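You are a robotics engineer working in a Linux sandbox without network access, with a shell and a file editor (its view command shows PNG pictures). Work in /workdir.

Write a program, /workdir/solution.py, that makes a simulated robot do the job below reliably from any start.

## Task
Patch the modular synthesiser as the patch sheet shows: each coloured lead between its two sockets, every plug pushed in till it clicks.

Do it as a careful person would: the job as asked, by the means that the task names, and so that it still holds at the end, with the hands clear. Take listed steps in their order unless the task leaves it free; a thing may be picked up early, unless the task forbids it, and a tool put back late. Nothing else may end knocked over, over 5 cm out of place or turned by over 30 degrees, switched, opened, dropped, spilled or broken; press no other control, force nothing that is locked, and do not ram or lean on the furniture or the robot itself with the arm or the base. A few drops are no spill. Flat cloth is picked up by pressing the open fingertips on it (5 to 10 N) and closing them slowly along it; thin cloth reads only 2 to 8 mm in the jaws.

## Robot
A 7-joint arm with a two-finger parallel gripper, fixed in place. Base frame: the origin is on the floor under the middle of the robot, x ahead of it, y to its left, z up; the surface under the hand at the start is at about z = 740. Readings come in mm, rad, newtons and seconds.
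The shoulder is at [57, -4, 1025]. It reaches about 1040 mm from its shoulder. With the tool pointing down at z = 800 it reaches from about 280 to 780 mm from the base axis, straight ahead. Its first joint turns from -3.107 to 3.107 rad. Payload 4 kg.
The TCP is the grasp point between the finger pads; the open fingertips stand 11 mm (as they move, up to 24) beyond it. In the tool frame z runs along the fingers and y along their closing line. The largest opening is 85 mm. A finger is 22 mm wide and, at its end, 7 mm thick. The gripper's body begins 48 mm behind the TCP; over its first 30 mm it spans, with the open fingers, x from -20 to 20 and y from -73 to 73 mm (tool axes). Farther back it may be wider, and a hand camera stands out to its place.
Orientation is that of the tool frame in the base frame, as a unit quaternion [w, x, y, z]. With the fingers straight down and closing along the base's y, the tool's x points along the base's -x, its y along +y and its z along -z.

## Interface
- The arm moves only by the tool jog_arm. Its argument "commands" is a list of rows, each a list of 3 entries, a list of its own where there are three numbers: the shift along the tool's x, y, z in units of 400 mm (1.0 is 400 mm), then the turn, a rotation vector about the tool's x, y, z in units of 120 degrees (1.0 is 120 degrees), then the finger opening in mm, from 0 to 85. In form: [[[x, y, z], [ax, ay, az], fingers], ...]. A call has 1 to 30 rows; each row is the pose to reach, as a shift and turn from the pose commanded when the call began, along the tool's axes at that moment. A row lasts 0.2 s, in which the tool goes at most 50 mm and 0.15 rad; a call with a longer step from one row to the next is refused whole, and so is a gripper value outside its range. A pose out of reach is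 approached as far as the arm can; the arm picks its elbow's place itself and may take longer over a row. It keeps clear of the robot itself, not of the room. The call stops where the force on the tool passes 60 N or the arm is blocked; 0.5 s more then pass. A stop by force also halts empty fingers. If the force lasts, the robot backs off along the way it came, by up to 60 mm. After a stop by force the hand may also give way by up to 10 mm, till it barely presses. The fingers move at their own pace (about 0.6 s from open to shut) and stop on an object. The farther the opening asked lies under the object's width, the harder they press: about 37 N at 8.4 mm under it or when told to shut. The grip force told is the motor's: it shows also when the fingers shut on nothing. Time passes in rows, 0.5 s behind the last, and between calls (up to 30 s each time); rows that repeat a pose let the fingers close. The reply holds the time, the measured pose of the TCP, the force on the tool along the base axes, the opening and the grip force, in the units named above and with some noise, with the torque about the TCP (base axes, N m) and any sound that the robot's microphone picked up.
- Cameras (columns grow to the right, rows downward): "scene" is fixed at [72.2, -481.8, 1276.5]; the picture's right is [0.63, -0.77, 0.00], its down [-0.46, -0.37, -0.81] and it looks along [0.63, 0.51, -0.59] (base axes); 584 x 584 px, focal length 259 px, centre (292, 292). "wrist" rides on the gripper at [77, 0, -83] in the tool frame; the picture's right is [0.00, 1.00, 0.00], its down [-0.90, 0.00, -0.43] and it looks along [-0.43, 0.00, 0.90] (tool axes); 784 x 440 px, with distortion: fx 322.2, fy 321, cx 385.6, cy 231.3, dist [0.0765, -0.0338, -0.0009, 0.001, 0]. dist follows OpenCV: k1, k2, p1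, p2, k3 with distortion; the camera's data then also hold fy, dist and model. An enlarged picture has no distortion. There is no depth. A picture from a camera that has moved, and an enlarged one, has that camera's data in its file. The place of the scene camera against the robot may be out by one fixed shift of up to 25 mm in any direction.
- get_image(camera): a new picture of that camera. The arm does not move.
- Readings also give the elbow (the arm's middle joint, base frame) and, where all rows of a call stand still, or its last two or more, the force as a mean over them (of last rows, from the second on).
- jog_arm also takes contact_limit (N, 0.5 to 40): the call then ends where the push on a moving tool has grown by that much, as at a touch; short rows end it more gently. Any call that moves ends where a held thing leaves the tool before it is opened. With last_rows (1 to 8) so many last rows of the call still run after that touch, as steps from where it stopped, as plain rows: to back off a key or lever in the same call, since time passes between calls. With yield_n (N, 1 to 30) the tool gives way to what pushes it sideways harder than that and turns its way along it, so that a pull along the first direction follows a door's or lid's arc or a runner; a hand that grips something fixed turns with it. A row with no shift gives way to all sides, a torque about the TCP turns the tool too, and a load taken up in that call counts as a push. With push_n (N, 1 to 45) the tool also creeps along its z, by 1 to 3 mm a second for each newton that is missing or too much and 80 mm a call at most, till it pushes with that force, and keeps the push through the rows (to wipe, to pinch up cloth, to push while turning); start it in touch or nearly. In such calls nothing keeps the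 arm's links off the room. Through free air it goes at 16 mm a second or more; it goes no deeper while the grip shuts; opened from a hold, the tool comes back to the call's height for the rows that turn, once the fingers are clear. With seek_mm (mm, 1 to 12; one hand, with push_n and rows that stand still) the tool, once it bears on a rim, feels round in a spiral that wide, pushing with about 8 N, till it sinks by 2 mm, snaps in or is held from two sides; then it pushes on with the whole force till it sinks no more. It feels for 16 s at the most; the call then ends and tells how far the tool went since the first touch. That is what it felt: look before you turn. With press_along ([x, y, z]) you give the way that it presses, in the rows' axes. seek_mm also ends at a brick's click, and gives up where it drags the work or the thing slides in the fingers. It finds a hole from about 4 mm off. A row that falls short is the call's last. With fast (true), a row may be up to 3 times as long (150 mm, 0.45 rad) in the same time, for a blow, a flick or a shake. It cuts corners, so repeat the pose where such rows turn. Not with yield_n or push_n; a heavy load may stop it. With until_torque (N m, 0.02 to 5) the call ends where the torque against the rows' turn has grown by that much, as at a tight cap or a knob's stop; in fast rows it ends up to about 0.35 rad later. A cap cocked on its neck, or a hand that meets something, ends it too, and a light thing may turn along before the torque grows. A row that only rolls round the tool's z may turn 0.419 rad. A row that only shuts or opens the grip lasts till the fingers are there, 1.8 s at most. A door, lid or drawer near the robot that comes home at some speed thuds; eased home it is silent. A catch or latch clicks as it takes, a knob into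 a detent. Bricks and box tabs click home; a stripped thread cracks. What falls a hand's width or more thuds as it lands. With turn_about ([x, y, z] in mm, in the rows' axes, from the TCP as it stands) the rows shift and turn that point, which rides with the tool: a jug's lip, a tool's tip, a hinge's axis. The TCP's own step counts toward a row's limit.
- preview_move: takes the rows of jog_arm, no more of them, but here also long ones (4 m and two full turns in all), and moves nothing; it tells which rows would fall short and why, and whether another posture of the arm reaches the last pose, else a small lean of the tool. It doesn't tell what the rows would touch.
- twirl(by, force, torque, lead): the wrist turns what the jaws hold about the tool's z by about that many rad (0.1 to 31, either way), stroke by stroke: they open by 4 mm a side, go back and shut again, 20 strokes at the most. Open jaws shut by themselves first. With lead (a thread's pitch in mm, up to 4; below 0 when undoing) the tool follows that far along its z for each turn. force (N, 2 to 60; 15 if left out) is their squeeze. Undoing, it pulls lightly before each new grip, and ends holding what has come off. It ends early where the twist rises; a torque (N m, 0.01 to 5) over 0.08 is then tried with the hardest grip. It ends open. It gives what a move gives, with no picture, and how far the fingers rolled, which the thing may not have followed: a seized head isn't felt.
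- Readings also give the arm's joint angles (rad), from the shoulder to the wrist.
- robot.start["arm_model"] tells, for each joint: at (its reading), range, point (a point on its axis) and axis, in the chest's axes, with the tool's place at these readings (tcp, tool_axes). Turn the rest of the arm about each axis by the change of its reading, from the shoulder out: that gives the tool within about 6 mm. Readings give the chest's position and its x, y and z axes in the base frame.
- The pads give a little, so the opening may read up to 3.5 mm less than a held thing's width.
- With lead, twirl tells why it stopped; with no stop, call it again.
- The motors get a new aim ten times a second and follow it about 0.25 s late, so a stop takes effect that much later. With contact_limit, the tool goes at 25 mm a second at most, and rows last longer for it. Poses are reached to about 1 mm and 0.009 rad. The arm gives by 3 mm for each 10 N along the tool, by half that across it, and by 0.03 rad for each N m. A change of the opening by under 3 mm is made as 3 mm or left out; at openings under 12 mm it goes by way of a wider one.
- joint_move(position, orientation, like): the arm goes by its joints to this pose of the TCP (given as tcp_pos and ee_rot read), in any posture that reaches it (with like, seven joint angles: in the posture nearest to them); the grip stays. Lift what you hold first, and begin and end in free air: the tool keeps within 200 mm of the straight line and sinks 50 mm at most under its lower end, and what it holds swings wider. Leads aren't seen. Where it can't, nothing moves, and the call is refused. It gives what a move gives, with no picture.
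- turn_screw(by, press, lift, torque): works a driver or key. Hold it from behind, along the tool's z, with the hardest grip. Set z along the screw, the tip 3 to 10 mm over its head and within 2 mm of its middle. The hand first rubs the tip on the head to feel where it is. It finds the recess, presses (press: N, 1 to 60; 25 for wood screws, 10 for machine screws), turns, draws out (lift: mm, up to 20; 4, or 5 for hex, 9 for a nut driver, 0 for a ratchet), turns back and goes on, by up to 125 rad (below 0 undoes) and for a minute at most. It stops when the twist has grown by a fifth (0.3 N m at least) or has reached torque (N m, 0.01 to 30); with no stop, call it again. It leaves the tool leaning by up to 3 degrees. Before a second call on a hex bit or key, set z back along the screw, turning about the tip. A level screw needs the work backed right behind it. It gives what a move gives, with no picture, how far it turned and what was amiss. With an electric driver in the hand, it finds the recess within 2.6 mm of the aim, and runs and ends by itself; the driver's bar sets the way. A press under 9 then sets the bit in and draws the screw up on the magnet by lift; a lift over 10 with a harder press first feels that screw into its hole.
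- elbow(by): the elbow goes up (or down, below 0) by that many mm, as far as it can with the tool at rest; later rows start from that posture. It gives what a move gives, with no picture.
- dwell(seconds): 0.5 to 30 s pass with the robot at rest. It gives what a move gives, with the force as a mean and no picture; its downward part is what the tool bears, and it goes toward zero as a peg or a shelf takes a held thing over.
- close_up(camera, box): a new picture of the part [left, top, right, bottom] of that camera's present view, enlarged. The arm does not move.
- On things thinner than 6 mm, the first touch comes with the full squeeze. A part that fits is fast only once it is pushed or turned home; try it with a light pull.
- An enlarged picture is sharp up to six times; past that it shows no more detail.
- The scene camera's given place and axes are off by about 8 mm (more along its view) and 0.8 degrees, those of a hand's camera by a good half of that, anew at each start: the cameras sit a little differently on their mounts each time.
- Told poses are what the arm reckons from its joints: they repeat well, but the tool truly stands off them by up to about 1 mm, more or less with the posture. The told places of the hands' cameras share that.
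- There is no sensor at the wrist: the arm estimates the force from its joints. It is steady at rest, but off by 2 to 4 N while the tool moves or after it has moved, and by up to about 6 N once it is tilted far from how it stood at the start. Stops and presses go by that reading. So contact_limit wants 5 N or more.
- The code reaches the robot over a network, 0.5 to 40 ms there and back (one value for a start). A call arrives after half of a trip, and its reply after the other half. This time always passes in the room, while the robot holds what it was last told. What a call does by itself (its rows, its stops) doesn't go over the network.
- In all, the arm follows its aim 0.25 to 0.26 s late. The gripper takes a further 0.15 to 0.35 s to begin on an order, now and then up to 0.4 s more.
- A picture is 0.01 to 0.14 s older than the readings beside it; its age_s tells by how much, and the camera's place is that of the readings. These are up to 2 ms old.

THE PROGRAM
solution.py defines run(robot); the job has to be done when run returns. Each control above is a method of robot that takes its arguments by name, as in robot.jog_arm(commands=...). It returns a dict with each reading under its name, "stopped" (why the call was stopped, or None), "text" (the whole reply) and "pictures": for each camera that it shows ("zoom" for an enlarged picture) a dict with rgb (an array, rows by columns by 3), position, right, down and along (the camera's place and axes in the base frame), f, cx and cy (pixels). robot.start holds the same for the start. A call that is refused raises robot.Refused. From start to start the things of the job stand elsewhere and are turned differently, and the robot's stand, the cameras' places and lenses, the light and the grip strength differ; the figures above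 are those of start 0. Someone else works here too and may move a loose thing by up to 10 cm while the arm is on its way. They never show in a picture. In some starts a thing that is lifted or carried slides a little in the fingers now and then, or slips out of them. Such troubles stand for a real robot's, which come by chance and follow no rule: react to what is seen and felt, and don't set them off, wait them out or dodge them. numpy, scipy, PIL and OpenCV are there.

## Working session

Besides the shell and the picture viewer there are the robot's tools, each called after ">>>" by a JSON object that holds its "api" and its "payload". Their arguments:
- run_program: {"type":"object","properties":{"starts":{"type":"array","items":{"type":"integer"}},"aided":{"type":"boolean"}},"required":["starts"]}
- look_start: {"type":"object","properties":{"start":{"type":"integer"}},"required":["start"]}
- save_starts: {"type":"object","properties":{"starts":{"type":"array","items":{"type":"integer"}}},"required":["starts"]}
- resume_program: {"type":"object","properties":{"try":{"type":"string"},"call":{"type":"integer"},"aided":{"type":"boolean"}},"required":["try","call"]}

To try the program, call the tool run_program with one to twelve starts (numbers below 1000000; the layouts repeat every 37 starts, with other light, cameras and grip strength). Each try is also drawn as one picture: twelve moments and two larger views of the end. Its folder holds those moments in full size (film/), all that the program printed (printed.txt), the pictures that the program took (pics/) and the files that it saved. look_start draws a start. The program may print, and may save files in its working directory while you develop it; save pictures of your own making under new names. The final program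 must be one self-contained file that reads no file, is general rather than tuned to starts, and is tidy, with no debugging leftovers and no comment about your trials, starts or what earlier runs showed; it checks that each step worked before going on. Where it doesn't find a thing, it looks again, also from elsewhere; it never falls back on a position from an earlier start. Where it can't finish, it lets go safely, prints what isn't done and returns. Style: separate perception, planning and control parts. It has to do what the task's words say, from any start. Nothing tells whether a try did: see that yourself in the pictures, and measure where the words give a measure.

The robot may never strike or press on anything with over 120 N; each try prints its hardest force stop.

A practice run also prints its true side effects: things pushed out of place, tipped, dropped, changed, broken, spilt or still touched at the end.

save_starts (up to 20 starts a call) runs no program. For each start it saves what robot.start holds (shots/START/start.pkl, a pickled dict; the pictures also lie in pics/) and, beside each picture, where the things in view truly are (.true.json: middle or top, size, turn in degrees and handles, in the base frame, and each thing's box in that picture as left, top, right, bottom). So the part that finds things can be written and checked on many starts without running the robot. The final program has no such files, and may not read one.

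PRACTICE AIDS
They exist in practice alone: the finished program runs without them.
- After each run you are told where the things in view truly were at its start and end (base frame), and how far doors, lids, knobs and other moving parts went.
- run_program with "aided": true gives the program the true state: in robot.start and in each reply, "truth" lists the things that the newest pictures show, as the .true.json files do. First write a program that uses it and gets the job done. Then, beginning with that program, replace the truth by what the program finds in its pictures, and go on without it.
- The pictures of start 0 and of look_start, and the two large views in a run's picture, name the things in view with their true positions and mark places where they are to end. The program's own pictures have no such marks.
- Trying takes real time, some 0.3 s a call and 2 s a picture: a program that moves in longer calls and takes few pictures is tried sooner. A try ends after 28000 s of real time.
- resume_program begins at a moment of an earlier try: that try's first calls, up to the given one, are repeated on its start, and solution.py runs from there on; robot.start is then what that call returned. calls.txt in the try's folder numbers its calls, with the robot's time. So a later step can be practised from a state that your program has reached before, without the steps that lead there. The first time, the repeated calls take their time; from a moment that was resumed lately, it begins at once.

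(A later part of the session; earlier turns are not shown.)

>>> {"api": "run_program", "payload": {"starts": [1001,1002,1003,1004,1005,1006,1007,1008,1009,1010,1011,1012], "aided": false}}

```text
start 1001: the program ran to its end; ended at 906 s after 331 calls; force stops 0; side effects: none; picture: runs/049_start1001/film.png
truly, at the start (base frame, mm): red synthesiser lead middle [621.0, 270.0, 743.0]; red synthesiser plug middle [525.0, 198.0, 747.0], turned -42.0 degrees; red synthesiser plug middle [559.0, 167.0, 747.0], turned -42.0 degrees; yellow synthesiser lead middle [153.0, 770.0, 745.0]; yellow synthesiser plug middle [23.0, 694.0, 747.0], turned -54.0 degrees; yellow synthesiser plug middle [88.0, 676.0, 747.0], turned -66.0 degrees; blue synthesiser lead middle [286.0, 508.0, 743.0]; blue synthesiser plug middle [283.0, 387.0, 747.0], turned 10.0 degrees; blue synthesiser plug middle [328.0, 395.0, 747.0], turned 10.0 degrees; green synthesiser lead middle [157.0, 697.0, 743.0]; green synthesiser plug middle [74.0, 611.0, 747.0], turned -36.0 degrees; green synthesiser plug middle [112.0, 586.0, 747.0], turned -32.0 degrees; purple synthesiser lead middle [740.0, 219.0, 743.0]; purple synthesiser plug middle [699.0, 106.0, 747.0], turned -9.0 degrees; purple synthesiser plug middle [744.0, 99.0, 747.0], turned -9.0 degrees
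truly, at the end (base frame, mm): red synthesiser lead middle [274.0, 512.0, 829.0]; red synthesiser plug middle [313.0, 616.0, 800.0], turned 62.0 degrees; red synthesiser plug middle [401.0, 502.0, 800.0], turned 120.0 degrees; yellow synthesiser lead middle [317.0, 440.0, 834.0]; yellow synthesiser plug middle [335.0, 588.0, 800.0], turned 103.0 degrees; yellow synthesiser plug middle [465.0, 416.0, 801.0], turned 157.0 degrees; blue synthesiser lead middle [309.0, 445.0, 832.0]; blue synthesiser plug middle [423.0, 474.0, 800.0], turned 133.0 degrees; blue synthesiser plug middle [379.0, 531.0, 800.0], turned 156.0 degrees; green synthesiser lead middle [390.0, 339.0, 831.0]; green synthesiser plug middle [510.0, 360.0, 800.0], turned 98.0 degrees; green synthesiser plug middle [445.0, 445.0, 800.0], turned 123.0 degrees; purple synthesiser lead middle [430.0, 295.0, 827.0]; purple synthesiser plug middle [488.0, 388.0, 800.0], turned 128.0 degrees; purple synthesiser plug middle [532.0, 331.0, 801.0], turned -166.0 degrees; modular synthesiser middle [487.0, 500.0, 804.0], turned -52.0 degrees
Patched: red 1 to 5, yellow 2 to 8, blue 4 to 6, green 7 to 10, purple 9 to 11

start 1002: the program ran to its end; ended at 1115 s after 393 calls; force stops 0; side effects: none; picture: runs/049_start1002/film.png
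truly, at the start (base frame, mm): red synthesiser lead middle [680.0, 204.0, 743.0]; red synthesiser plug middle [560.0, 191.0, 747.0], turned -73.0 degrees; red synthesiser plug middle [574.0, 148.0, 747.0], turned -73.0 degrees; yellow synthesiser lead middle [240.0, 710.0, 743.0]; yellow synthesiser plug middle [108.0, 685.0, 747.0], turned -69.0 degrees; yellow synthesiser plug middle [124.0, 642.0, 747.0], turned -69.0 degrees; blue synthesiser lead middle [410.0, 376.0, 743.0]; blue synthesiser plug middle [407.0, 255.0, 747.0], turned 10.0 degrees; blue synthesiser plug middle [452.0, 263.0, 747.0], turned 10.0 degrees; green synthesiser lead middle [322.0, 526.0, 743.0]; green synthesiser plug middle [217.0, 467.0, 747.0], turned -50.0 degrees; green synthesiser plug middle [246.0, 432.0, 747.0], turned -50.0 degrees; purple synthesiser lead middle [844.0, 129.0, 743.0]; purple synthesiser plug middle [723.0, 122.0, 747.0], turned -76.0 degrees; purple synthesiser plug middle [734.0, 78.0, 747.0], turned -76.0 degrees; modular synthesiser middle [534.0, 493.0, 804.0], turned -35.0 degrees
truly, at the end (base frame, mm): red synthesiser lead middle [334.0, 485.0, 827.0]; red synthesiser plug middle [458.0, 512.0, 800.0], turned 136.0 degrees; red synthesiser plug middle [354.0, 611.0, 800.0], turned 161.0 degrees; yellow synthesiser lead middle [393.0, 445.0, 832.0]; yellow synthesiser plug middle [380.0, 587.0, 800.0], turned 109.0 degrees; yellow synthesiser plug middle [536.0, 437.0, 800.0], turned 143.0 degrees; blue synthesiser lead middle [380.0, 435.0, 822.0]; blue synthesiser plug middle [484.0, 487.0, 800.0], turned 109.0 degrees; blue synthesiser plug middle [432.0, 537.0, 800.0], turned 136.0 degrees; green synthesiser lead middle [472.0, 348.0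, 825.0]; green synthesiser plug middle [588.0, 388.0, 800.0], turned 107.0 degrees; green synthesiser plug middle [510.0, 462.0, 800.0], turned 136.0 degrees; purple synthesiser lead middle [509.0, 312.0, 830.0]; purple synthesiser plug middle [614.0, 363.0, 800.0], turned 107.0 degrees; purple synthesiser plug middle [562.0, 412.0, 800.0], turned 129.0 degrees; modular synthesiser middle [543.0, 523.0, 804.0], turned -44.0 degrees
Patched: red 1 to 5, yellow 2 to 8, blue 4 to 6, green 7 to 10, purple 9 to 11

start 1003: the program ran to its end; ended at 963 s after 367 calls; force stops 0; side effects: none; picture: runs/049_start1003/film.png
truly, at the start (base frame, mm): red synthesiser lead middle [655.0, 174.0, 743.0]; red synthesiser plug middle [544.0, 131.0, 747.0], turned -59.0 degrees; red synthesiser plug middle [567.0, 92.0, 747.0], turned -59.0 degrees; yellow synthesiser lead middle [214.0, 797.0, 743.0]; blue synthesiser lead middle [395.0, 297.0, 743.0]; blue synthesiser plug middle [437.0, 184.0, 747.0], turned 31.0 degrees; blue synthesiser plug middle [476.0, 208.0, 747.0], turned 31.0 degrees; green synthesiser lead middle [193.0, 642.0, 743.0]; purple synthesiser lead middle [776.0, 181.0, 744.0]; purple synthesiser plug middle [749.0, 71.0, 748.0], turned -3.0 degrees; purple synthesiser plug middle [697.0, 97.0, 747.0], turned -50.0 degrees; modular synthesiser middle [516.0, 485.0, 804.0], turned -45.0 degrees
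truly, at the end (base frame, mm): red synthesiser lead middle [304.0, 454.0, 825.0]; red synthesiser plug middle [430.0, 477.0, 800.0], turned 108.0 degrees; red synthesiser plug middle [329.0, 578.0, 800.0], turned 135.0 degrees; yellow synthesiser lead middle [360.0, 403.0, 827.0]; yellow synthesiser plug middle [354.0, 553.0, 800.0], turned 106.0 degrees; yellow synthesiser plug middle [507.0, 400.0, 800.0], turned 141.0 degrees; blue synthesiser lead middle [345.0, 409.0, 827.0]; blue synthesiser plug middle [456.0, 451.0, 800.0], turned 106.0 degrees; blue synthesiser plug middle [405.0, 502.0, 800.0], turned 140.0 degrees; green synthesiser lead middle [457.0, 301.0, 824.0]; green synthesiser plug middle [557.0, 349.0, 800.0], turned 108.0 degrees; green synthesiser plug middle [481.0, 425.0, 800.0], turned 140.0 degrees; purple synthesiser lead middle [474.0, 289.0, 824.0]; purple synthesiser plug middle [532.0, 374.0, 800.0], turned 140.0 degrees; purple synthesiser plug middle [583.0, 323.0, 800.0], turned -162.0 degrees; modular synthesiser middle [516.0, 485.0, 804.0], turned -45.0 degrees
Patched: red 1 to 5, yellow 2 to 8, blue 4 to 6, green 7 to 10, purple 9 to 11

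start 1004: the program ran to its end; ended at 838 s after 314 calls; force stops 0; side effects: none; picture: runs/049_start1004/film.png
truly, at the start (base frame, mm): red synthesiser lead middle [504.0, -31.0, 743.0]; red synthesiser plug middle [397.0, -86.0, 747.0], turned -52.0 degrees; red synthesiser plug middle [425.0, -122.0, 747.0], turned -52.0 degrees; yellow synthesiser lead middle [582.0, 484.0, 743.0]; yellow synthesiser plug middle [463.0, 549.0, 747.0], turned -107.0 degrees; yellow synthesiser plug middle [449.0, 506.0, 747.0], turned -108.0 degrees; blue synthesiser lead middle [393.0, 140.0, 743.0]; blue synthesiser plug middle [373.0, 21.0, 747.0], turned 2.0 degrees; blue synthesiser plug middle [419.0, 22.0, 747.0], turned 2.0 degrees; green synthesiser lead middle [625.0, 447.0, 745.0]; green synthesiser plug middle [505.0, 456.0, 747.0], turned -86.0 degrees; green synthesiser plug middle [509.0, 410.0, 747.0], turned -83.0 degrees; purple synthesiser lead middle [530.0, -238.0, 743.0]; purple synthesiser plug middle [411.0, -259.0, 747.0], turned -69.0 degrees; purple synthesiser plug middle [428.0, -302.0, 747.0], turned -69.0 degrees; modular synthesiser middle [621.0, 133.0, 804.0], turned -88.0 degrees
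truly, at the end (base frame, mm): red synthesiser lead middle [444.0, 248.0, 827.0]; red synthesiser plug middle [552.0, 184.0, 800.0], turned 98.0 degrees; red synthesiser plug middle [547.0, 328.0, 800.0], turned 117.0 degrees; yellow synthesiser lead middle [461.0, 180.0, 835.0]; yellow synthesiser plug middle [548.0, 292.0, 800.0], turned 93.0 degrees; yellow synthesiser plug middle [557.0, 76.0, 800.0], turned 122.0 degrees; blue synthesiser lead middle [443.0, 175.0, 827.0]; blue synthesiser plug middle [554.0, 148.0, 800.0], turned 97.0 degrees; blue synthesiser plug middle [551.0, 220.0, 800.0], turned 120.0 degrees; green synthesiser lead middle [456.0, 53.0, 825.0]; green synthesiser plug middle [555.0, 112.0, 800.0], turned 101.0 degrees; green synthesiser plug middle [560.0, 4.0, 800.0], turned 163.0 degrees; purple synthesiser lead middle [450.0, 3.0, 832.0]; purple synthesiser plug middle [561.0, -32.0, 800.0], turned 64.0 degrees; purple synthesiser plug middle [558.0, 40.0, 800.0], turned 92.0 degrees; modular synthesiser middle [621.0, 133.0, 804.0], turned -88.0 degrees
Patched: red 1 to 5, yellow 2 to 8, blue 4 to 6, green 7 to 10, purple 9 to 11

start 1005: the program ran to its end; ended at 919 s after 331 calls; force stops 0; side effects: none; picture: runs/049_start1005/film.png
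truly, at the start (base frame, mm): red synthesiser lead middle [530.0, 212.0, 743.0]; red synthesiser plug middle [424.0, 156.0, 747.0], turned -51.0 degrees; red synthesiser plug middle [453.0, 120.0, 747.0], turned -51.0 degrees; yellow synthesiser lead middle [93.0, 733.0, 743.0]; yellow synthesiser plug middle [-43.0, 733.0, 747.0], turned -83.0 degrees; yellow synthesiser plug middle [-33.0, 688.0, 747.0], turned -75.0 degrees; blue synthesiser lead middle [179.0, 393.0, 743.0]; blue synthesiser plug middle [254.0, 299.0, 747.0], turned 50.0 degrees; blue synthesiser plug middle [284.0, 334.0, 747.0], turned 50.0 degrees; green synthesiser lead middle [139.0, 660.0, 743.0]; green synthesiser plug middle [34.0, 600.0, 747.0], turned -52.0 degrees; green synthesiser plug middle [64.0, 565.0, 747.0], turned -48.0 degrees; purple synthesiser lead middle [641.0, 274.0, 743.0]; purple synthesiser plug middle [602.0, 160.0, 747.0], turned -8.0 degrees; purple synthesiser plug middle [647.0, 153.0, 747.0], turned -8.0 degrees; modular synthesiser middle [345.0, 464.0, 804.0], turned -42.0 degrees
truly, at the end (base frame, mm): red synthesiser lead middle [139.0, 417.0, 830.0]; red synthesiser plug middle [260.0, 450.0, 800.0], turned 143.0 degrees; red synthesiser plug middle [153.0, 546.0, 800.0], turned 167.0 degrees; yellow synthesiser lead middle [202.0, 366.0, 828.0]; yellow synthesiser plug middle [180.0, 522.0, 800.0], turned 115.0 degrees; yellow synthesiser plug middle [341.0, 378.0, 800.0], turned 145.0 degrees; blue synthesiser lead middle [186.0, 370.0, 826.0]; blue synthesiser plug middle [287.0, 426.0, 800.0], turned 112.0 degrees; blue synthesiser plug middle [233.0, 474.0, 800.0], turned 140.0 degrees; green synthesiser lead middle [279.0, 312.0, 828.0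]; green synthesiser plug middle [314.0, 402.0, 800.0], turned 145.0 degrees; green synthesiser plug middle [394.0, 330.0, 800.0], turned -148.0 degrees; purple synthesiser lead middle [320.0, 250.0, 832.0]; purple synthesiser plug middle [421.0, 306.0, 801.0], turned 108.0 degrees; purple synthesiser plug middle [368.0, 354.0, 800.0], turned 142.0 degrees; modular synthesiser middle [345.0, 464.0, 804.0], turned -42.0 degrees
Patched: red 1 to 5, yellow 2 to 8, blue 4 to 6, green 7 to 10, purple 9 to 11

start 1006: the program ran to its end; ended at 1021 s after 370 calls; force stops 0; side effects: none; picture: runs/049_start1006/film.png
truly, at the start (base frame, mm): red synthesiser lead middle [535.0, 324.0, 743.0]; red synthesiser plug middle [440.0, 251.0, 747.0], turned -42.0 degrees; red synthesiser plug middle [474.0, 221.0, 747.0], turned -42.0 degrees; yellow synthesiser lead middle [299.0, 782.0, 743.0]; yellow synthesiser plug middle [164.0, 775.0, 747.0], turned -77.0 degrees; yellow synthesiser plug middle [174.0, 730.0, 747.0], turned -76.0 degrees; blue synthesiser lead middle [247.0, 402.0, 743.0]; blue synthesiser plug middle [343.0, 328.0, 747.0], turned 63.0 degrees; blue synthesiser plug middle [363.0, 369.0, 747.0], turned 63.0 degrees; green synthesiser lead middle [231.0, 688.0, 743.0]; green synthesiser plug middle [130.0, 623.0, 747.0], turned -46.0 degrees; green synthesiser plug middle [162.0, 590.0, 747.0], turned -46.0 degrees; purple synthesiser lead middle [835.0, 208.0, 743.0]; purple synthesiser plug middle [718.0, 180.0, 747.0], turned -66.0 degrees; purple synthesiser plug middle [737.0, 138.0, 747.0], turned -66.0 degrees
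truly, at the end (base frame, mm): red synthesiser lead middle [291.0, 454.0, 826.0]; red synthesiser plug middle [413.0, 486.0, 800.0], turned 143.0 degrees; red synthesiser plug middle [306.0, 582.0, 800.0], turned 165.0 degrees; yellow synthesiser lead middle [347.0, 415.0, 829.0]; yellow synthesiser plug middle [332.0, 558.0, 800.0], turned 108.0 degrees; yellow synthesiser plug middle [494.0, 414.0, 800.0], turned 131.0 degrees; blue synthesiser lead middle [330.0, 416.0, 828.0]; blue synthesiser plug middle [440.0, 462.0, 800.0], turned 143.0 degrees; blue synthesiser plug middle [386.0, 510.0, 800.0], turned 166.0 degrees; green synthesiser lead middle [434.0, 323.0, 823.0]; green synthesiser plug middle [547.0, 366.0, 800.0], turned 112.0 degrees; green synthesiser plug middle [467.0, 438.0, 800.0], turned 147.0 degrees; purple synthesiser lead middle [474.0, 285.0, 833.0]; purple synthesiser plug middle [574.0, 342.0, 800.0], turned 115.0 degrees; purple synthesiser plug middle [521.0, 390.0, 800.0], turned 145.0 degrees; modular synthesiser middle [498.0, 500.0, 804.0], turned -42.0 degrees
Patched: red 1 to 5, yellow 2 to 8, blue 4 to 6, green 7 to 10, purple 9 to 11

start 1007: the program ran to its end; ended at 1024 s after 357 calls; force stops 0; side effects: none; picture: runs/049_start1007/film.png
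truly, at the start (base frame, mm): red synthesiser lead middle [608.0, 211.0, 743.0]; red synthesiser plug middle [527.0, 123.0, 747.0], turned -32.0 degrees; red synthesiser plug middle [566.0, 99.0, 747.0], turned -32.0 degrees; yellow synthesiser lead middle [134.0, 783.0, 743.0]; yellow synthesiser plug middle [55.0, 673.0, 747.0], turned -26.0 degrees; yellow synthesiser plug middle [97.0, 653.0, 747.0], turned -26.0 degrees; blue synthesiser lead middle [257.0, 383.0, 743.0]; blue synthesiser plug middle [277.0, 264.0, 747.0], turned 21.0 degrees; blue synthesiser plug middle [320.0, 280.0, 747.0], turned 20.0 degrees; green synthesiser lead middle [238.0, 662.0, 743.0]; green synthesiser plug middle [134.0, 602.0, 747.0], turned -49.0 degrees; green synthesiser plug middle [164.0, 567.0, 747.0], turned -49.0 degrees; purple synthesiser lead middle [733.0, 81.0, 743.0]; purple synthesiser plug middle [613.0, 65.0, 747.0], turned -72.0 degrees; purple synthesiser plug middle [628.0, 21.0, 747.0], turned -72.0 degrees
truly, at the end (base frame, mm): red synthesiser lead middle [275.0, 494.0, 826.0]; red synthesiser plug middle [401.0, 487.0, 800.0], turned 121.0 degrees; red synthesiser plug middle [329.0, 611.0, 800.0], turned 148.0 degrees; yellow synthesiser lead middle [323.0, 436.0, 825.0]; yellow synthesiser plug middle [456.0, 393.0, 800.0], turned 126.0 degrees; yellow synthesiser plug middle [347.0, 580.0, 800.0], turned -166.0 degrees; blue synthesiser lead middle [301.0, 446.0, 823.0]; blue synthesiser plug middle [419.0, 456.0, 800.0], turned 95.0 degrees; blue synthesiser plug middle [383.0, 518.0, 800.0], turned 126.0 degrees; green synthesiser lead middle [370.0, 325.0, 825.0]; green synthesiser plug middle [492.0, 331.0, 800.0], turned 94.0 degrees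; green synthesiser plug middle [438.0, 424.0, 800.0], turned 127.0 degrees; purple synthesiser lead middle [396.0, 279.0, 829.0]; purple synthesiser plug middle [510.0, 300.0, 800.0], turned 94.0 degrees; purple synthesiser plug middle [474.0, 362.0, 800.0], turned 120.0 degrees; modular synthesiser middle [486.0, 474.0, 804.0], turned -60.0 degrees
Patched: red 1 to 5, yellow 2 to 8, blue 4 to 6, green 7 to 10, purple 9 to 11

start 1008: the program ran to its end; ended at 1031 s after 361 calls; force stops 0; side effects: none; picture: runs/049_start1008/film.png
truly, at the start (base frame, mm): red synthesiser lead middle [710.0, 308.0, 743.0]; red synthesiser plug middle [625.0, 223.0, 747.0], turned -34.0 degrees; red synthesiser plug middle [663.0, 197.0, 747.0], turned -34.0 degrees; yellow synthesiser lead middle [192.0, 702.0, 743.0]; blue synthesiser lead middle [344.0, 334.0, 743.0]; blue synthesiser plug middle [401.0, 228.0, 747.0], turned 39.0 degrees; blue synthesiser plug middle [437.0, 257.0, 747.0], turned 39.0 degrees; purple synthesiser lead middle [763.0, 198.0, 743.0]; purple synthesiser plug middle [720.0, 85.0, 747.0], turned -10.0 degrees; purple synthesiser plug middle [765.0, 77.0, 747.0], turned -10.0 degrees
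truly, at the end (base frame, mm): red synthesiser lead middle [267.0, 425.0, 844.0]; red synthesiser plug middle [287.0, 543.0, 800.0], turned 61.0 degrees; red synthesiser plug middle [385.0, 437.0, 800.0], turned 126.0 degrees; yellow synthesiser lead middle [298.0, 380.0, 844.0]; yellow synthesiser plug middle [311.0, 516.0, 800.0], turned 128.0 degrees; yellow synthesiser plug middle [458.0, 358.0, 800.0], turned 163.0 degrees; blue synthesiser lead middle [296.0, 386.0, 841.0]; blue synthesiser plug middle [409.0, 411.0, 800.0], turned 138.0 degrees; blue synthesiser plug middle [360.0, 464.0, 800.0], turned 162.0 degrees; green synthesiser lead middle [400.0, 275.0, 824.0]; green synthesiser plug middle [434.0, 384.0, 800.0], turned 135.0 degrees; green synthesiser plug middle [507.0, 305.0, 800.0], turned -175.0 degrees; purple synthesiser lead middle [431.0, 235.0, 826.0]; purple synthesiser plug middle [483.0, 332.0, 800.0], turned 135.0 degrees; purple synthesiser plug middle [531.0, 279.0, 800.0], turned -162.0 degrees; modular synthesiser middle [470.0, 443.0, 804.0], turned -47.0 degrees
Patched: red 1 to 5, yellow 2 to 8, blue 4 to 6, green 7 to 10, purple 9 to 11

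start 1009: the program ran to its end; ended at 963 s after 329 calls; force stops 0; side effects: none; picture: runs/049_start1009/film.png
truly, at the start (base frame, mm): red synthesiser lead middle [277.0, -619.0, 743.0]; red synthesiser plug middle [175.0, -557.0, 747.0], turned -110.0 degrees; red synthesiser plug middle [159.0, -600.0, 747.0], turned -110.0 degrees; yellow synthesiser lead middle [722.0, -82.0, 743.0]; yellow synthesiser plug middle [641.0, 26.0, 747.0], turned -133.0 degrees; yellow synthesiser plug middle [610.0, -7.0, 747.0], turned -133.0 degrees; blue synthesiser lead middle [288.0, -279.0, 743.0]; blue synthesiser plug middle [192.0, -353.0, 747.0], turned -41.0 degrees; blue synthesiser plug middle [227.0, -384.0, 747.0], turned -41.0 degrees; green synthesiser lead middle [576.0, -151.0, 743.0]; green synthesiser plug middle [463.0, -109.0, 747.0], turned -99.0 degrees; green synthesiser plug middle [456.0, -155.0, 747.0], turned -99.0 degrees; purple synthesiser lead middle [64.0, -720.0, 743.0]; purple synthesiser plug middle [62.0, -600.0, 747.0], turned -168.0 degrees; purple synthesiser plug middle [17.0, -609.0, 747.0], turned -168.0 degrees; modular synthesiser middle [464.0, -395.0, 804.0], turned -132.0 degrees
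truly, at the end (base frame, mm): red synthesiser lead middle [419.0, -188.0, 826.0]; red synthesiser plug middle [451.0, -310.0, 800.0], turned 53.0 degrees; red synthesiser plug middle [547.0, -203.0, 800.0], turned 74.0 degrees; yellow synthesiser lead middle [382.0, -248.0, 833.0]; yellow synthesiser plug middle [523.0, -230.0, 800.0], turned 55.0 degrees; yellow synthesiser plug middle [379.0, -390.0, 801.0], turned 77.0 degrees; blue synthesiser lead middle [372.0, -234.0, 823.0]; blue synthesiser plug middle [427.0, -336.0, 800.0], turned 23.0 degrees; blue synthesiser plug middle [475.0, -283.0, 800.0], turned 48.0 degrees; green synthesiser lead middle [288.0, -329.0, 831.0]; green synthesiser plug middle [330.0, -443.0, 800.0], turned 24.0 degrees; green synthesiser plug middle [403.0, -363.0, 800.0], turned 52.0 degrees; purple synthesiser lead middle [250.0, -369.0, 831.0]; purple synthesiser plug middle [306.0, -470.0, 800.0], turned 23.0 degrees; purple synthesiser plug middle [354.0, -417.0, 800.0], turned 46.0 degrees; modular synthesiser middle [464.0, -395.0, 804.0], turned -132.0 degrees
Patched: red 1 to 5, yellow 2 to 8, blue 4 to 6, green 7 to 10, purple 9 to 11

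start 1010: the program ran to its end; ended at 925 s after 346 calls; force stops 0; side effects: none; picture: runs/049_start1010/film.png
truly, at the start (base frame, mm): red synthesiser lead middle [591.0, 175.0, 744.0]; red synthesiser plug middle [461.0, 162.0, 747.0], turned -78.0 degrees; red synthesiser plug middle [494.0, 129.0, 747.0], turned -80.0 degrees; yellow synthesiser lead middle [54.0, 719.0, 743.0]; yellow synthesiser plug middle [-80.0, 695.0, 747.0], turned -70.0 degrees; yellow synthesiser plug middle [-64.0, 652.0, 747.0], turned -70.0 degrees; blue synthesiser lead middle [141.0, 420.0, 743.0]; blue synthesiser plug middle [162.0, 301.0, 747.0], turned 21.0 degrees; blue synthesiser plug middle [205.0, 318.0, 747.0], turned 21.0 degrees; green synthesiser lead middle [154.0, 604.0, 743.0]; green synthesiser plug middle [121.0, 520.0, 747.0], turned -43.0 degrees; green synthesiser plug middle [154.0, 489.0, 747.0], turned -43.0 degrees; purple synthesiser lead middle [597.0, 115.0, 744.0]; purple synthesiser plug middle [501.0, 57.0, 747.0], turned -45.0 degrees; purple synthesiser plug middle [521.0, 12.0, 747.0], turned -43.0 degrees; modular synthesiser middle [376.0, 513.0, 804.0], turned -51.0 degrees
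truly, at the end (base frame, mm): red synthesiser lead middle [163.0, 502.0, 827.0]; red synthesiser plug middle [290.0, 513.0, 800.0], turned 117.0 degrees; red synthesiser plug middle [199.0, 625.0, 800.0], turned 154.0 degrees; yellow synthesiser lead middle [209.0, 449.0, 818.0]; yellow synthesiser plug middle [222.0, 597.0, 800.0], turned 119.0 degrees; yellow synthesiser plug middle [358.0, 429.0, 800.0], turned 135.0 degrees; blue synthesiser lead middle [198.0, 456.0, 822.0]; blue synthesiser plug middle [313.0, 485.0, 800.0], turned 103.0 degrees; blue synthesiser plug middle [267.0, 541.0, 800.0], turned 134.0 degrees; green synthesiser lead middle [339.0, 375.0, 797.0]; green synthesiser plug middle [335.0, 457.0, 800.0], turned 135.0 degrees; green synthesiser plug middle [403.0, 373.0, 800.0], turned 139.0 degrees; purple synthesiser lead middle [317.0, 306.0, 830.0]; purple synthesiser plug middle [426.0, 346.0, 800.0], turned 101.0 degrees; purple synthesiser plug middle [381.0, 401.0, 800.0], turned 135.0 degrees; modular synthesiser middle [376.0, 513.0, 804.0], turned -51.0 degrees
Patched: red 1 to 5, yellow 2 to 8, blue 4 to 6, green 7 to 10, purple 9 to 11

start 1011: the program ran to its end; ended at 1444 s after 514 calls; force stops 0; side effects: none; picture: runs/049_start1011/film.png
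truly, at the start (base frame, mm): red synthesiser lead middle [617.0, 317.0, 743.0]; red synthesiser plug middle [496.0, 293.0, 747.0], turned -57.0 degrees; red synthesiser plug middle [521.0, 255.0, 747.0], turned -57.0 degrees; yellow synthesiser lead middle [204.0, 795.0, 743.0]; yellow synthesiser plug middle [89.0, 725.0, 747.0], turned -49.0 degrees; yellow synthesiser plug middle [119.0, 690.0, 747.0], turned -49.0 degrees; blue synthesiser lead middle [324.0, 407.0, 743.0]; blue synthesiser plug middle [417.0, 329.0, 747.0], turned 61.0 degrees; blue synthesiser plug middle [439.0, 370.0, 747.0], turned 61.0 degrees; green synthesiser lead middle [314.0, 787.0, 743.0]; green synthesiser plug middle [208.0, 729.0, 747.0], turned -50.0 degrees; green synthesiser plug middle [238.0, 694.0, 747.0], turned -50.0 degrees; purple synthesiser lead middle [702.0, 188.0, 743.0]; purple synthesiser plug middle [587.0, 152.0, 747.0], turned -62.0 degrees; purple synthesiser plug middle [609.0, 111.0, 747.0], turned -62.0 degrees
truly, at the end (base frame, mm): red synthesiser lead middle [293.0, 493.0, 823.0]; red synthesiser plug middle [419.0, 531.0, 800.0], turned 150.0 degrees; red synthesiser plug middle [303.0, 616.0, 800.0], turned 155.0 degrees; yellow synthesiser lead middle [361.0, 455.0, 828.0]; yellow synthesiser plug middle [332.0, 594.0, 800.0], turned 115.0 degrees; yellow synthesiser plug middle [506.0, 467.0, 800.0], turned 135.0 degrees; blue synthesiser lead middle [343.0, 452.0, 826.0]; blue synthesiser plug middle [448.0, 509.0, 800.0], turned 136.0 degrees; blue synthesiser plug middle [390.0, 552.0, 800.0], turned 172.0 degrees; green synthesiser lead middle [454.0, 371.0, 824.0]; green synthesiser plug middle [564.0, 424.0, 800.0], turned 113.0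 degrees; green synthesiser plug middle [477.0, 488.0, 800.0], turned 143.0 degrees; purple synthesiser lead middle [497.0, 338.0, 822.0]; purple synthesiser plug middle [593.0, 403.0, 800.0], turned 113.0 degrees; purple synthesiser plug middle [535.0, 445.0, 800.0], turned 137.0 degrees; modular synthesiser middle [502.0, 553.0, 804.0], turned -36.0 degrees
Setback: the fingers did not get down beside the plug
Setback: the fingers shut to 23.6 mm on the yellow plug
Patched: red 1 to 5, yellow 2 to 8, blue 4 to 6, green 7 to 10, purple 9 to 11

start 1012: the program ran to its end; ended at 1102 s after 352 calls; force stops 0; side effects: none; picture: runs/049_start1012/film.png
truly, at the start (base frame, mm): red synthesiser lead middle [472.0, -318.0, 743.0]; red synthesiser plug middle [353.0, -306.0, 747.0], turned -84.0 degrees; red synthesiser plug middle [357.0, -352.0, 747.0], turned -84.0 degrees; yellow synthesiser lead middle [530.0, 324.0, 743.0]; yellow synthesiser plug middle [414.0, 394.0, 747.0], turned -112.0 degrees; yellow synthesiser plug middle [397.0, 352.0, 747.0], turned -112.0 degrees; blue synthesiser lead middle [356.0, -56.0, 743.0]; blue synthesiser plug middle [287.0, -155.0, 747.0], turned -24.0 degrees; blue synthesiser plug middle [329.0, -173.0, 747.0], turned -24.0 degrees; green synthesiser lead middle [455.0, 157.0, 743.0]; green synthesiser plug middle [347.0, 210.0, 747.0], turned -105.0 degrees; green synthesiser plug middle [335.0, 165.0, 747.0], turned -105.0 degrees; purple synthesiser lead middle [517.0, -472.0, 743.0]; purple synthesiser plug middle [397.0, -454.0, 747.0], turned -88.0 degrees; purple synthesiser plug middle [399.0, -500.0, 747.0], turned -88.0 degrees; modular synthesiser middle [529.0, -55.0,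 804.0], turned -99.0 degrees
truly, at the end (base frame, mm): red synthesiser lead middle [431.0, 117.0, 827.0]; red synthesiser plug middle [511.0, 21.0, 800.0], turned 73.0 degrees; red synthesiser plug middle [554.0, 158.0, 800.0], turned 99.0 degrees; yellow synthesiser lead middle [423.0, 48.0, 834.0]; yellow synthesiser plug middle [543.0, 123.0, 800.0], turned 79.0 degrees; yellow synthesiser plug middle [479.0, -83.0, 800.0], turned 102.0 degrees; blue synthesiser lead middle [414.0, 52.0, 815.0]; blue synthesiser plug middle [522.0, 55.0, 800.0], turned 76.0 degrees; blue synthesiser plug middle [500.0, -14.0, 800.0], turned 135.0 degrees; green synthesiser lead middle [371.0, -65.0, 826.0]; green synthesiser plug middle [457.0, -151.0, 800.0], turned 45.0 degrees; green synthesiser plug middle [490.0, -48.0, 800.0], turned 72.0 degrees; purple synthesiser lead middle [354.0, -115.0, 831.0]; purple synthesiser plug middle [447.0, -186.0, 800.0], turned 46.0 degrees; purple synthesiser plug middle [468.0, -117.0, 800.0], turned 67.0 degrees; modular synthesiser middle [559.0, -51.0, 804.0], turned -107.0 degrees
Patched: red 1 to 5, yellow 2 to 8, blue 4 to 6, green 7 to 10, purple 9 to 11
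```

```bash
cd /workdir; cmp solution.py dev/final_v14.py && echo same; ls runs | tail -15; ls runs/049_start1001
```

```text
same
047_start401
047_start403
048_start393
049_start1001
049_start1002
049_start1003
049_start1004
049_start1005
049_start1006
049_start1007
049_start1008
049_start1009
049_start1010
049_start1011
049_start1012
calls.txt
film
film.png
pics
printed.txt
solution.py
```

View /workdir/runs/049_start1001/film.png

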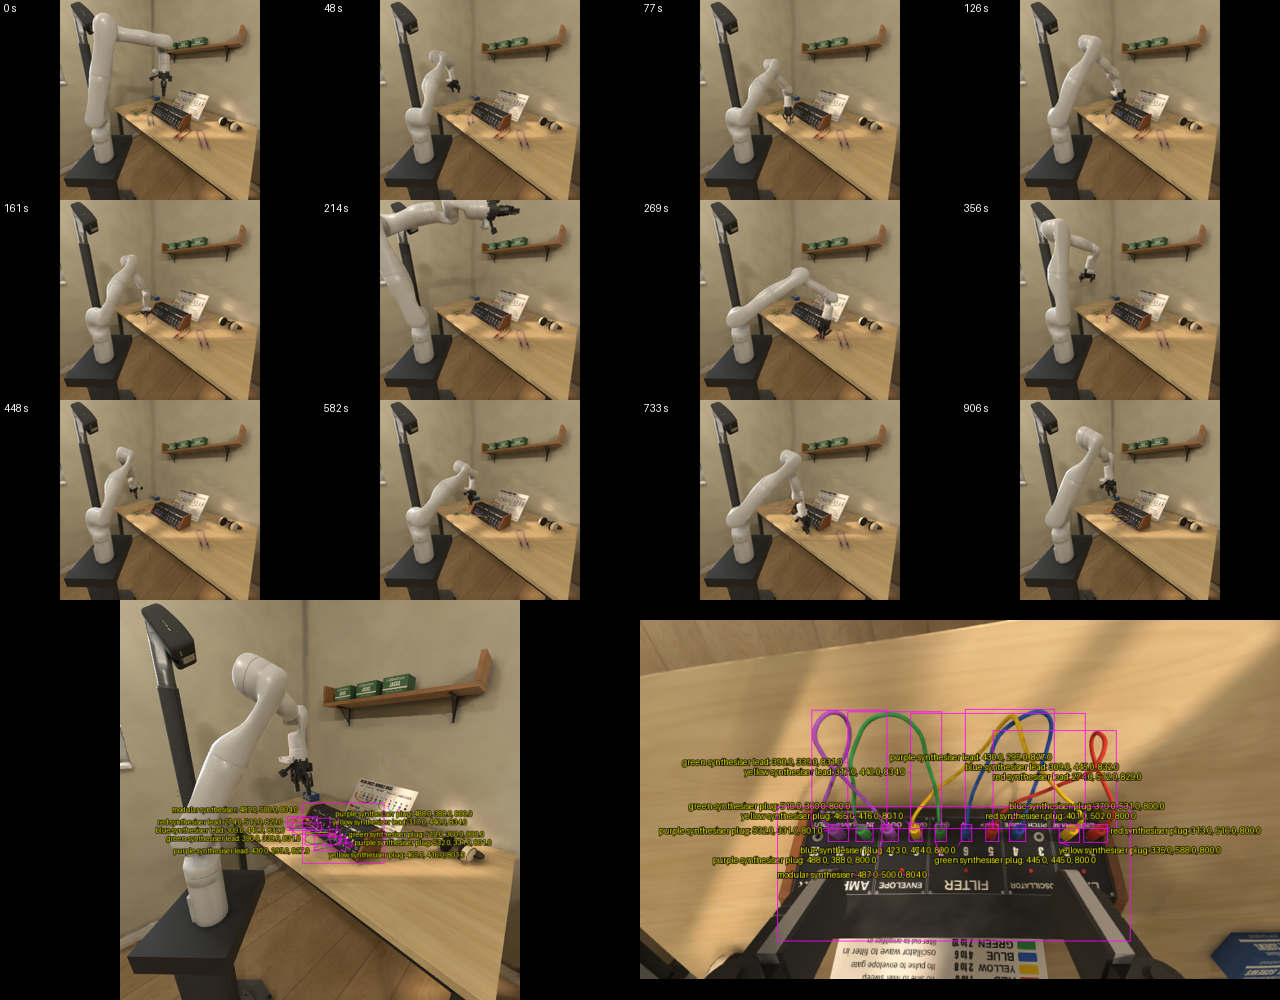

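```bash
cd /workdir/runs; for d in 049_*; do echo "== $d: $(wc -l < $d/calls.txt) calls; $(tail -1 $d/calls.txt | cut -c1-160)"; cat $d/printed.txt | cut -c1-200; grep -ci thud $d/calls.txt; done; head -5 049_start1001/calls.txt | cut -c1-300
```

```text
== 049_start1001: 331 calls; 331 906.1 s get_image
Patched: red 1 to 5, yellow 2 to 8, blue 4 to 6, green 7 to 10, purple 9 to 11
0
== 049_start1002: 393 calls; 393 1115.0 s get_image
Patched: red 1 to 5, yellow 2 to 8, blue 4 to 6, green 7 to 10, purple 9 to 11
0
== 049_start1003: 367 calls; 367 962.8 s get_image
Patched: red 1 to 5, yellow 2 to 8, blue 4 to 6, green 7 to 10, purple 9 to 11
0
== 049_start1004: 314 calls; 314 838.4 s get_image
Patched: red 1 to 5, yellow 2 to 8, blue 4 to 6, green 7 to 10, purple 9 to 11
0
== 049_start1005: 331 calls; 331 918.7 s get_image
Patched: red 1 to 5, yellow 2 to 8, blue 4 to 6, green 7 to 10, purple 9 to 11
0
== 049_start1006: 370 calls; 370 1020.9 s get_image
Patched: red 1 to 5, yellow 2 to 8, blue 4 to 6, green 7 to 10, purple 9 to 11
0
== 049_start1007: 357 calls; 357 1023.9 s get_image
Patched: red 1 to 5, yellow 2 to 8, blue 4 to 6, green 7 to 10, purple 9 to 11
0
== 049_start1008: 360 calls; 360 1030.8 s get_image
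Patched: red 1 to 5, yellow 2 to 8, blue 4 to 6, green 7 to 10, purple 9 to 11
0
== 049_start1009: 329 calls; 329 963.5 s get_image
Patched: red 1 to 5, yellow 2 to 8, blue 4 to 6, green 7 to 10, purple 9 to 11
0
== 049_start1010: 344 calls; 344 924.6 s get_image
Patched: red 1 to 5, yellow 2 to 8, blue 4 to 6, green 7 to 10, purple 9 to 11
0
== 049_start1011: 512 calls; 512 1444.2 s get_image
Setback: the fingers did not get down beside the plug
Setback: the fingers shut to 23.6 mm on the yellow plug
Patched: red 1 to 5, yellow 2 to 8, blue 4 to 6, green 7 to 10, purple 9 to 11
0
== 049_start1012: 352 calls; 352 1101.7 s get_image
Patched: red 1 to 5, yellow 2 to 8, blue 4 to 6, green 7 to 10, purple 9 to 11
0
1 3.9 s joint_move
2 3.9 s get_image
3 15.6 s joint_move
4 15.7 s get_image
5 19.4 s joint_move
```

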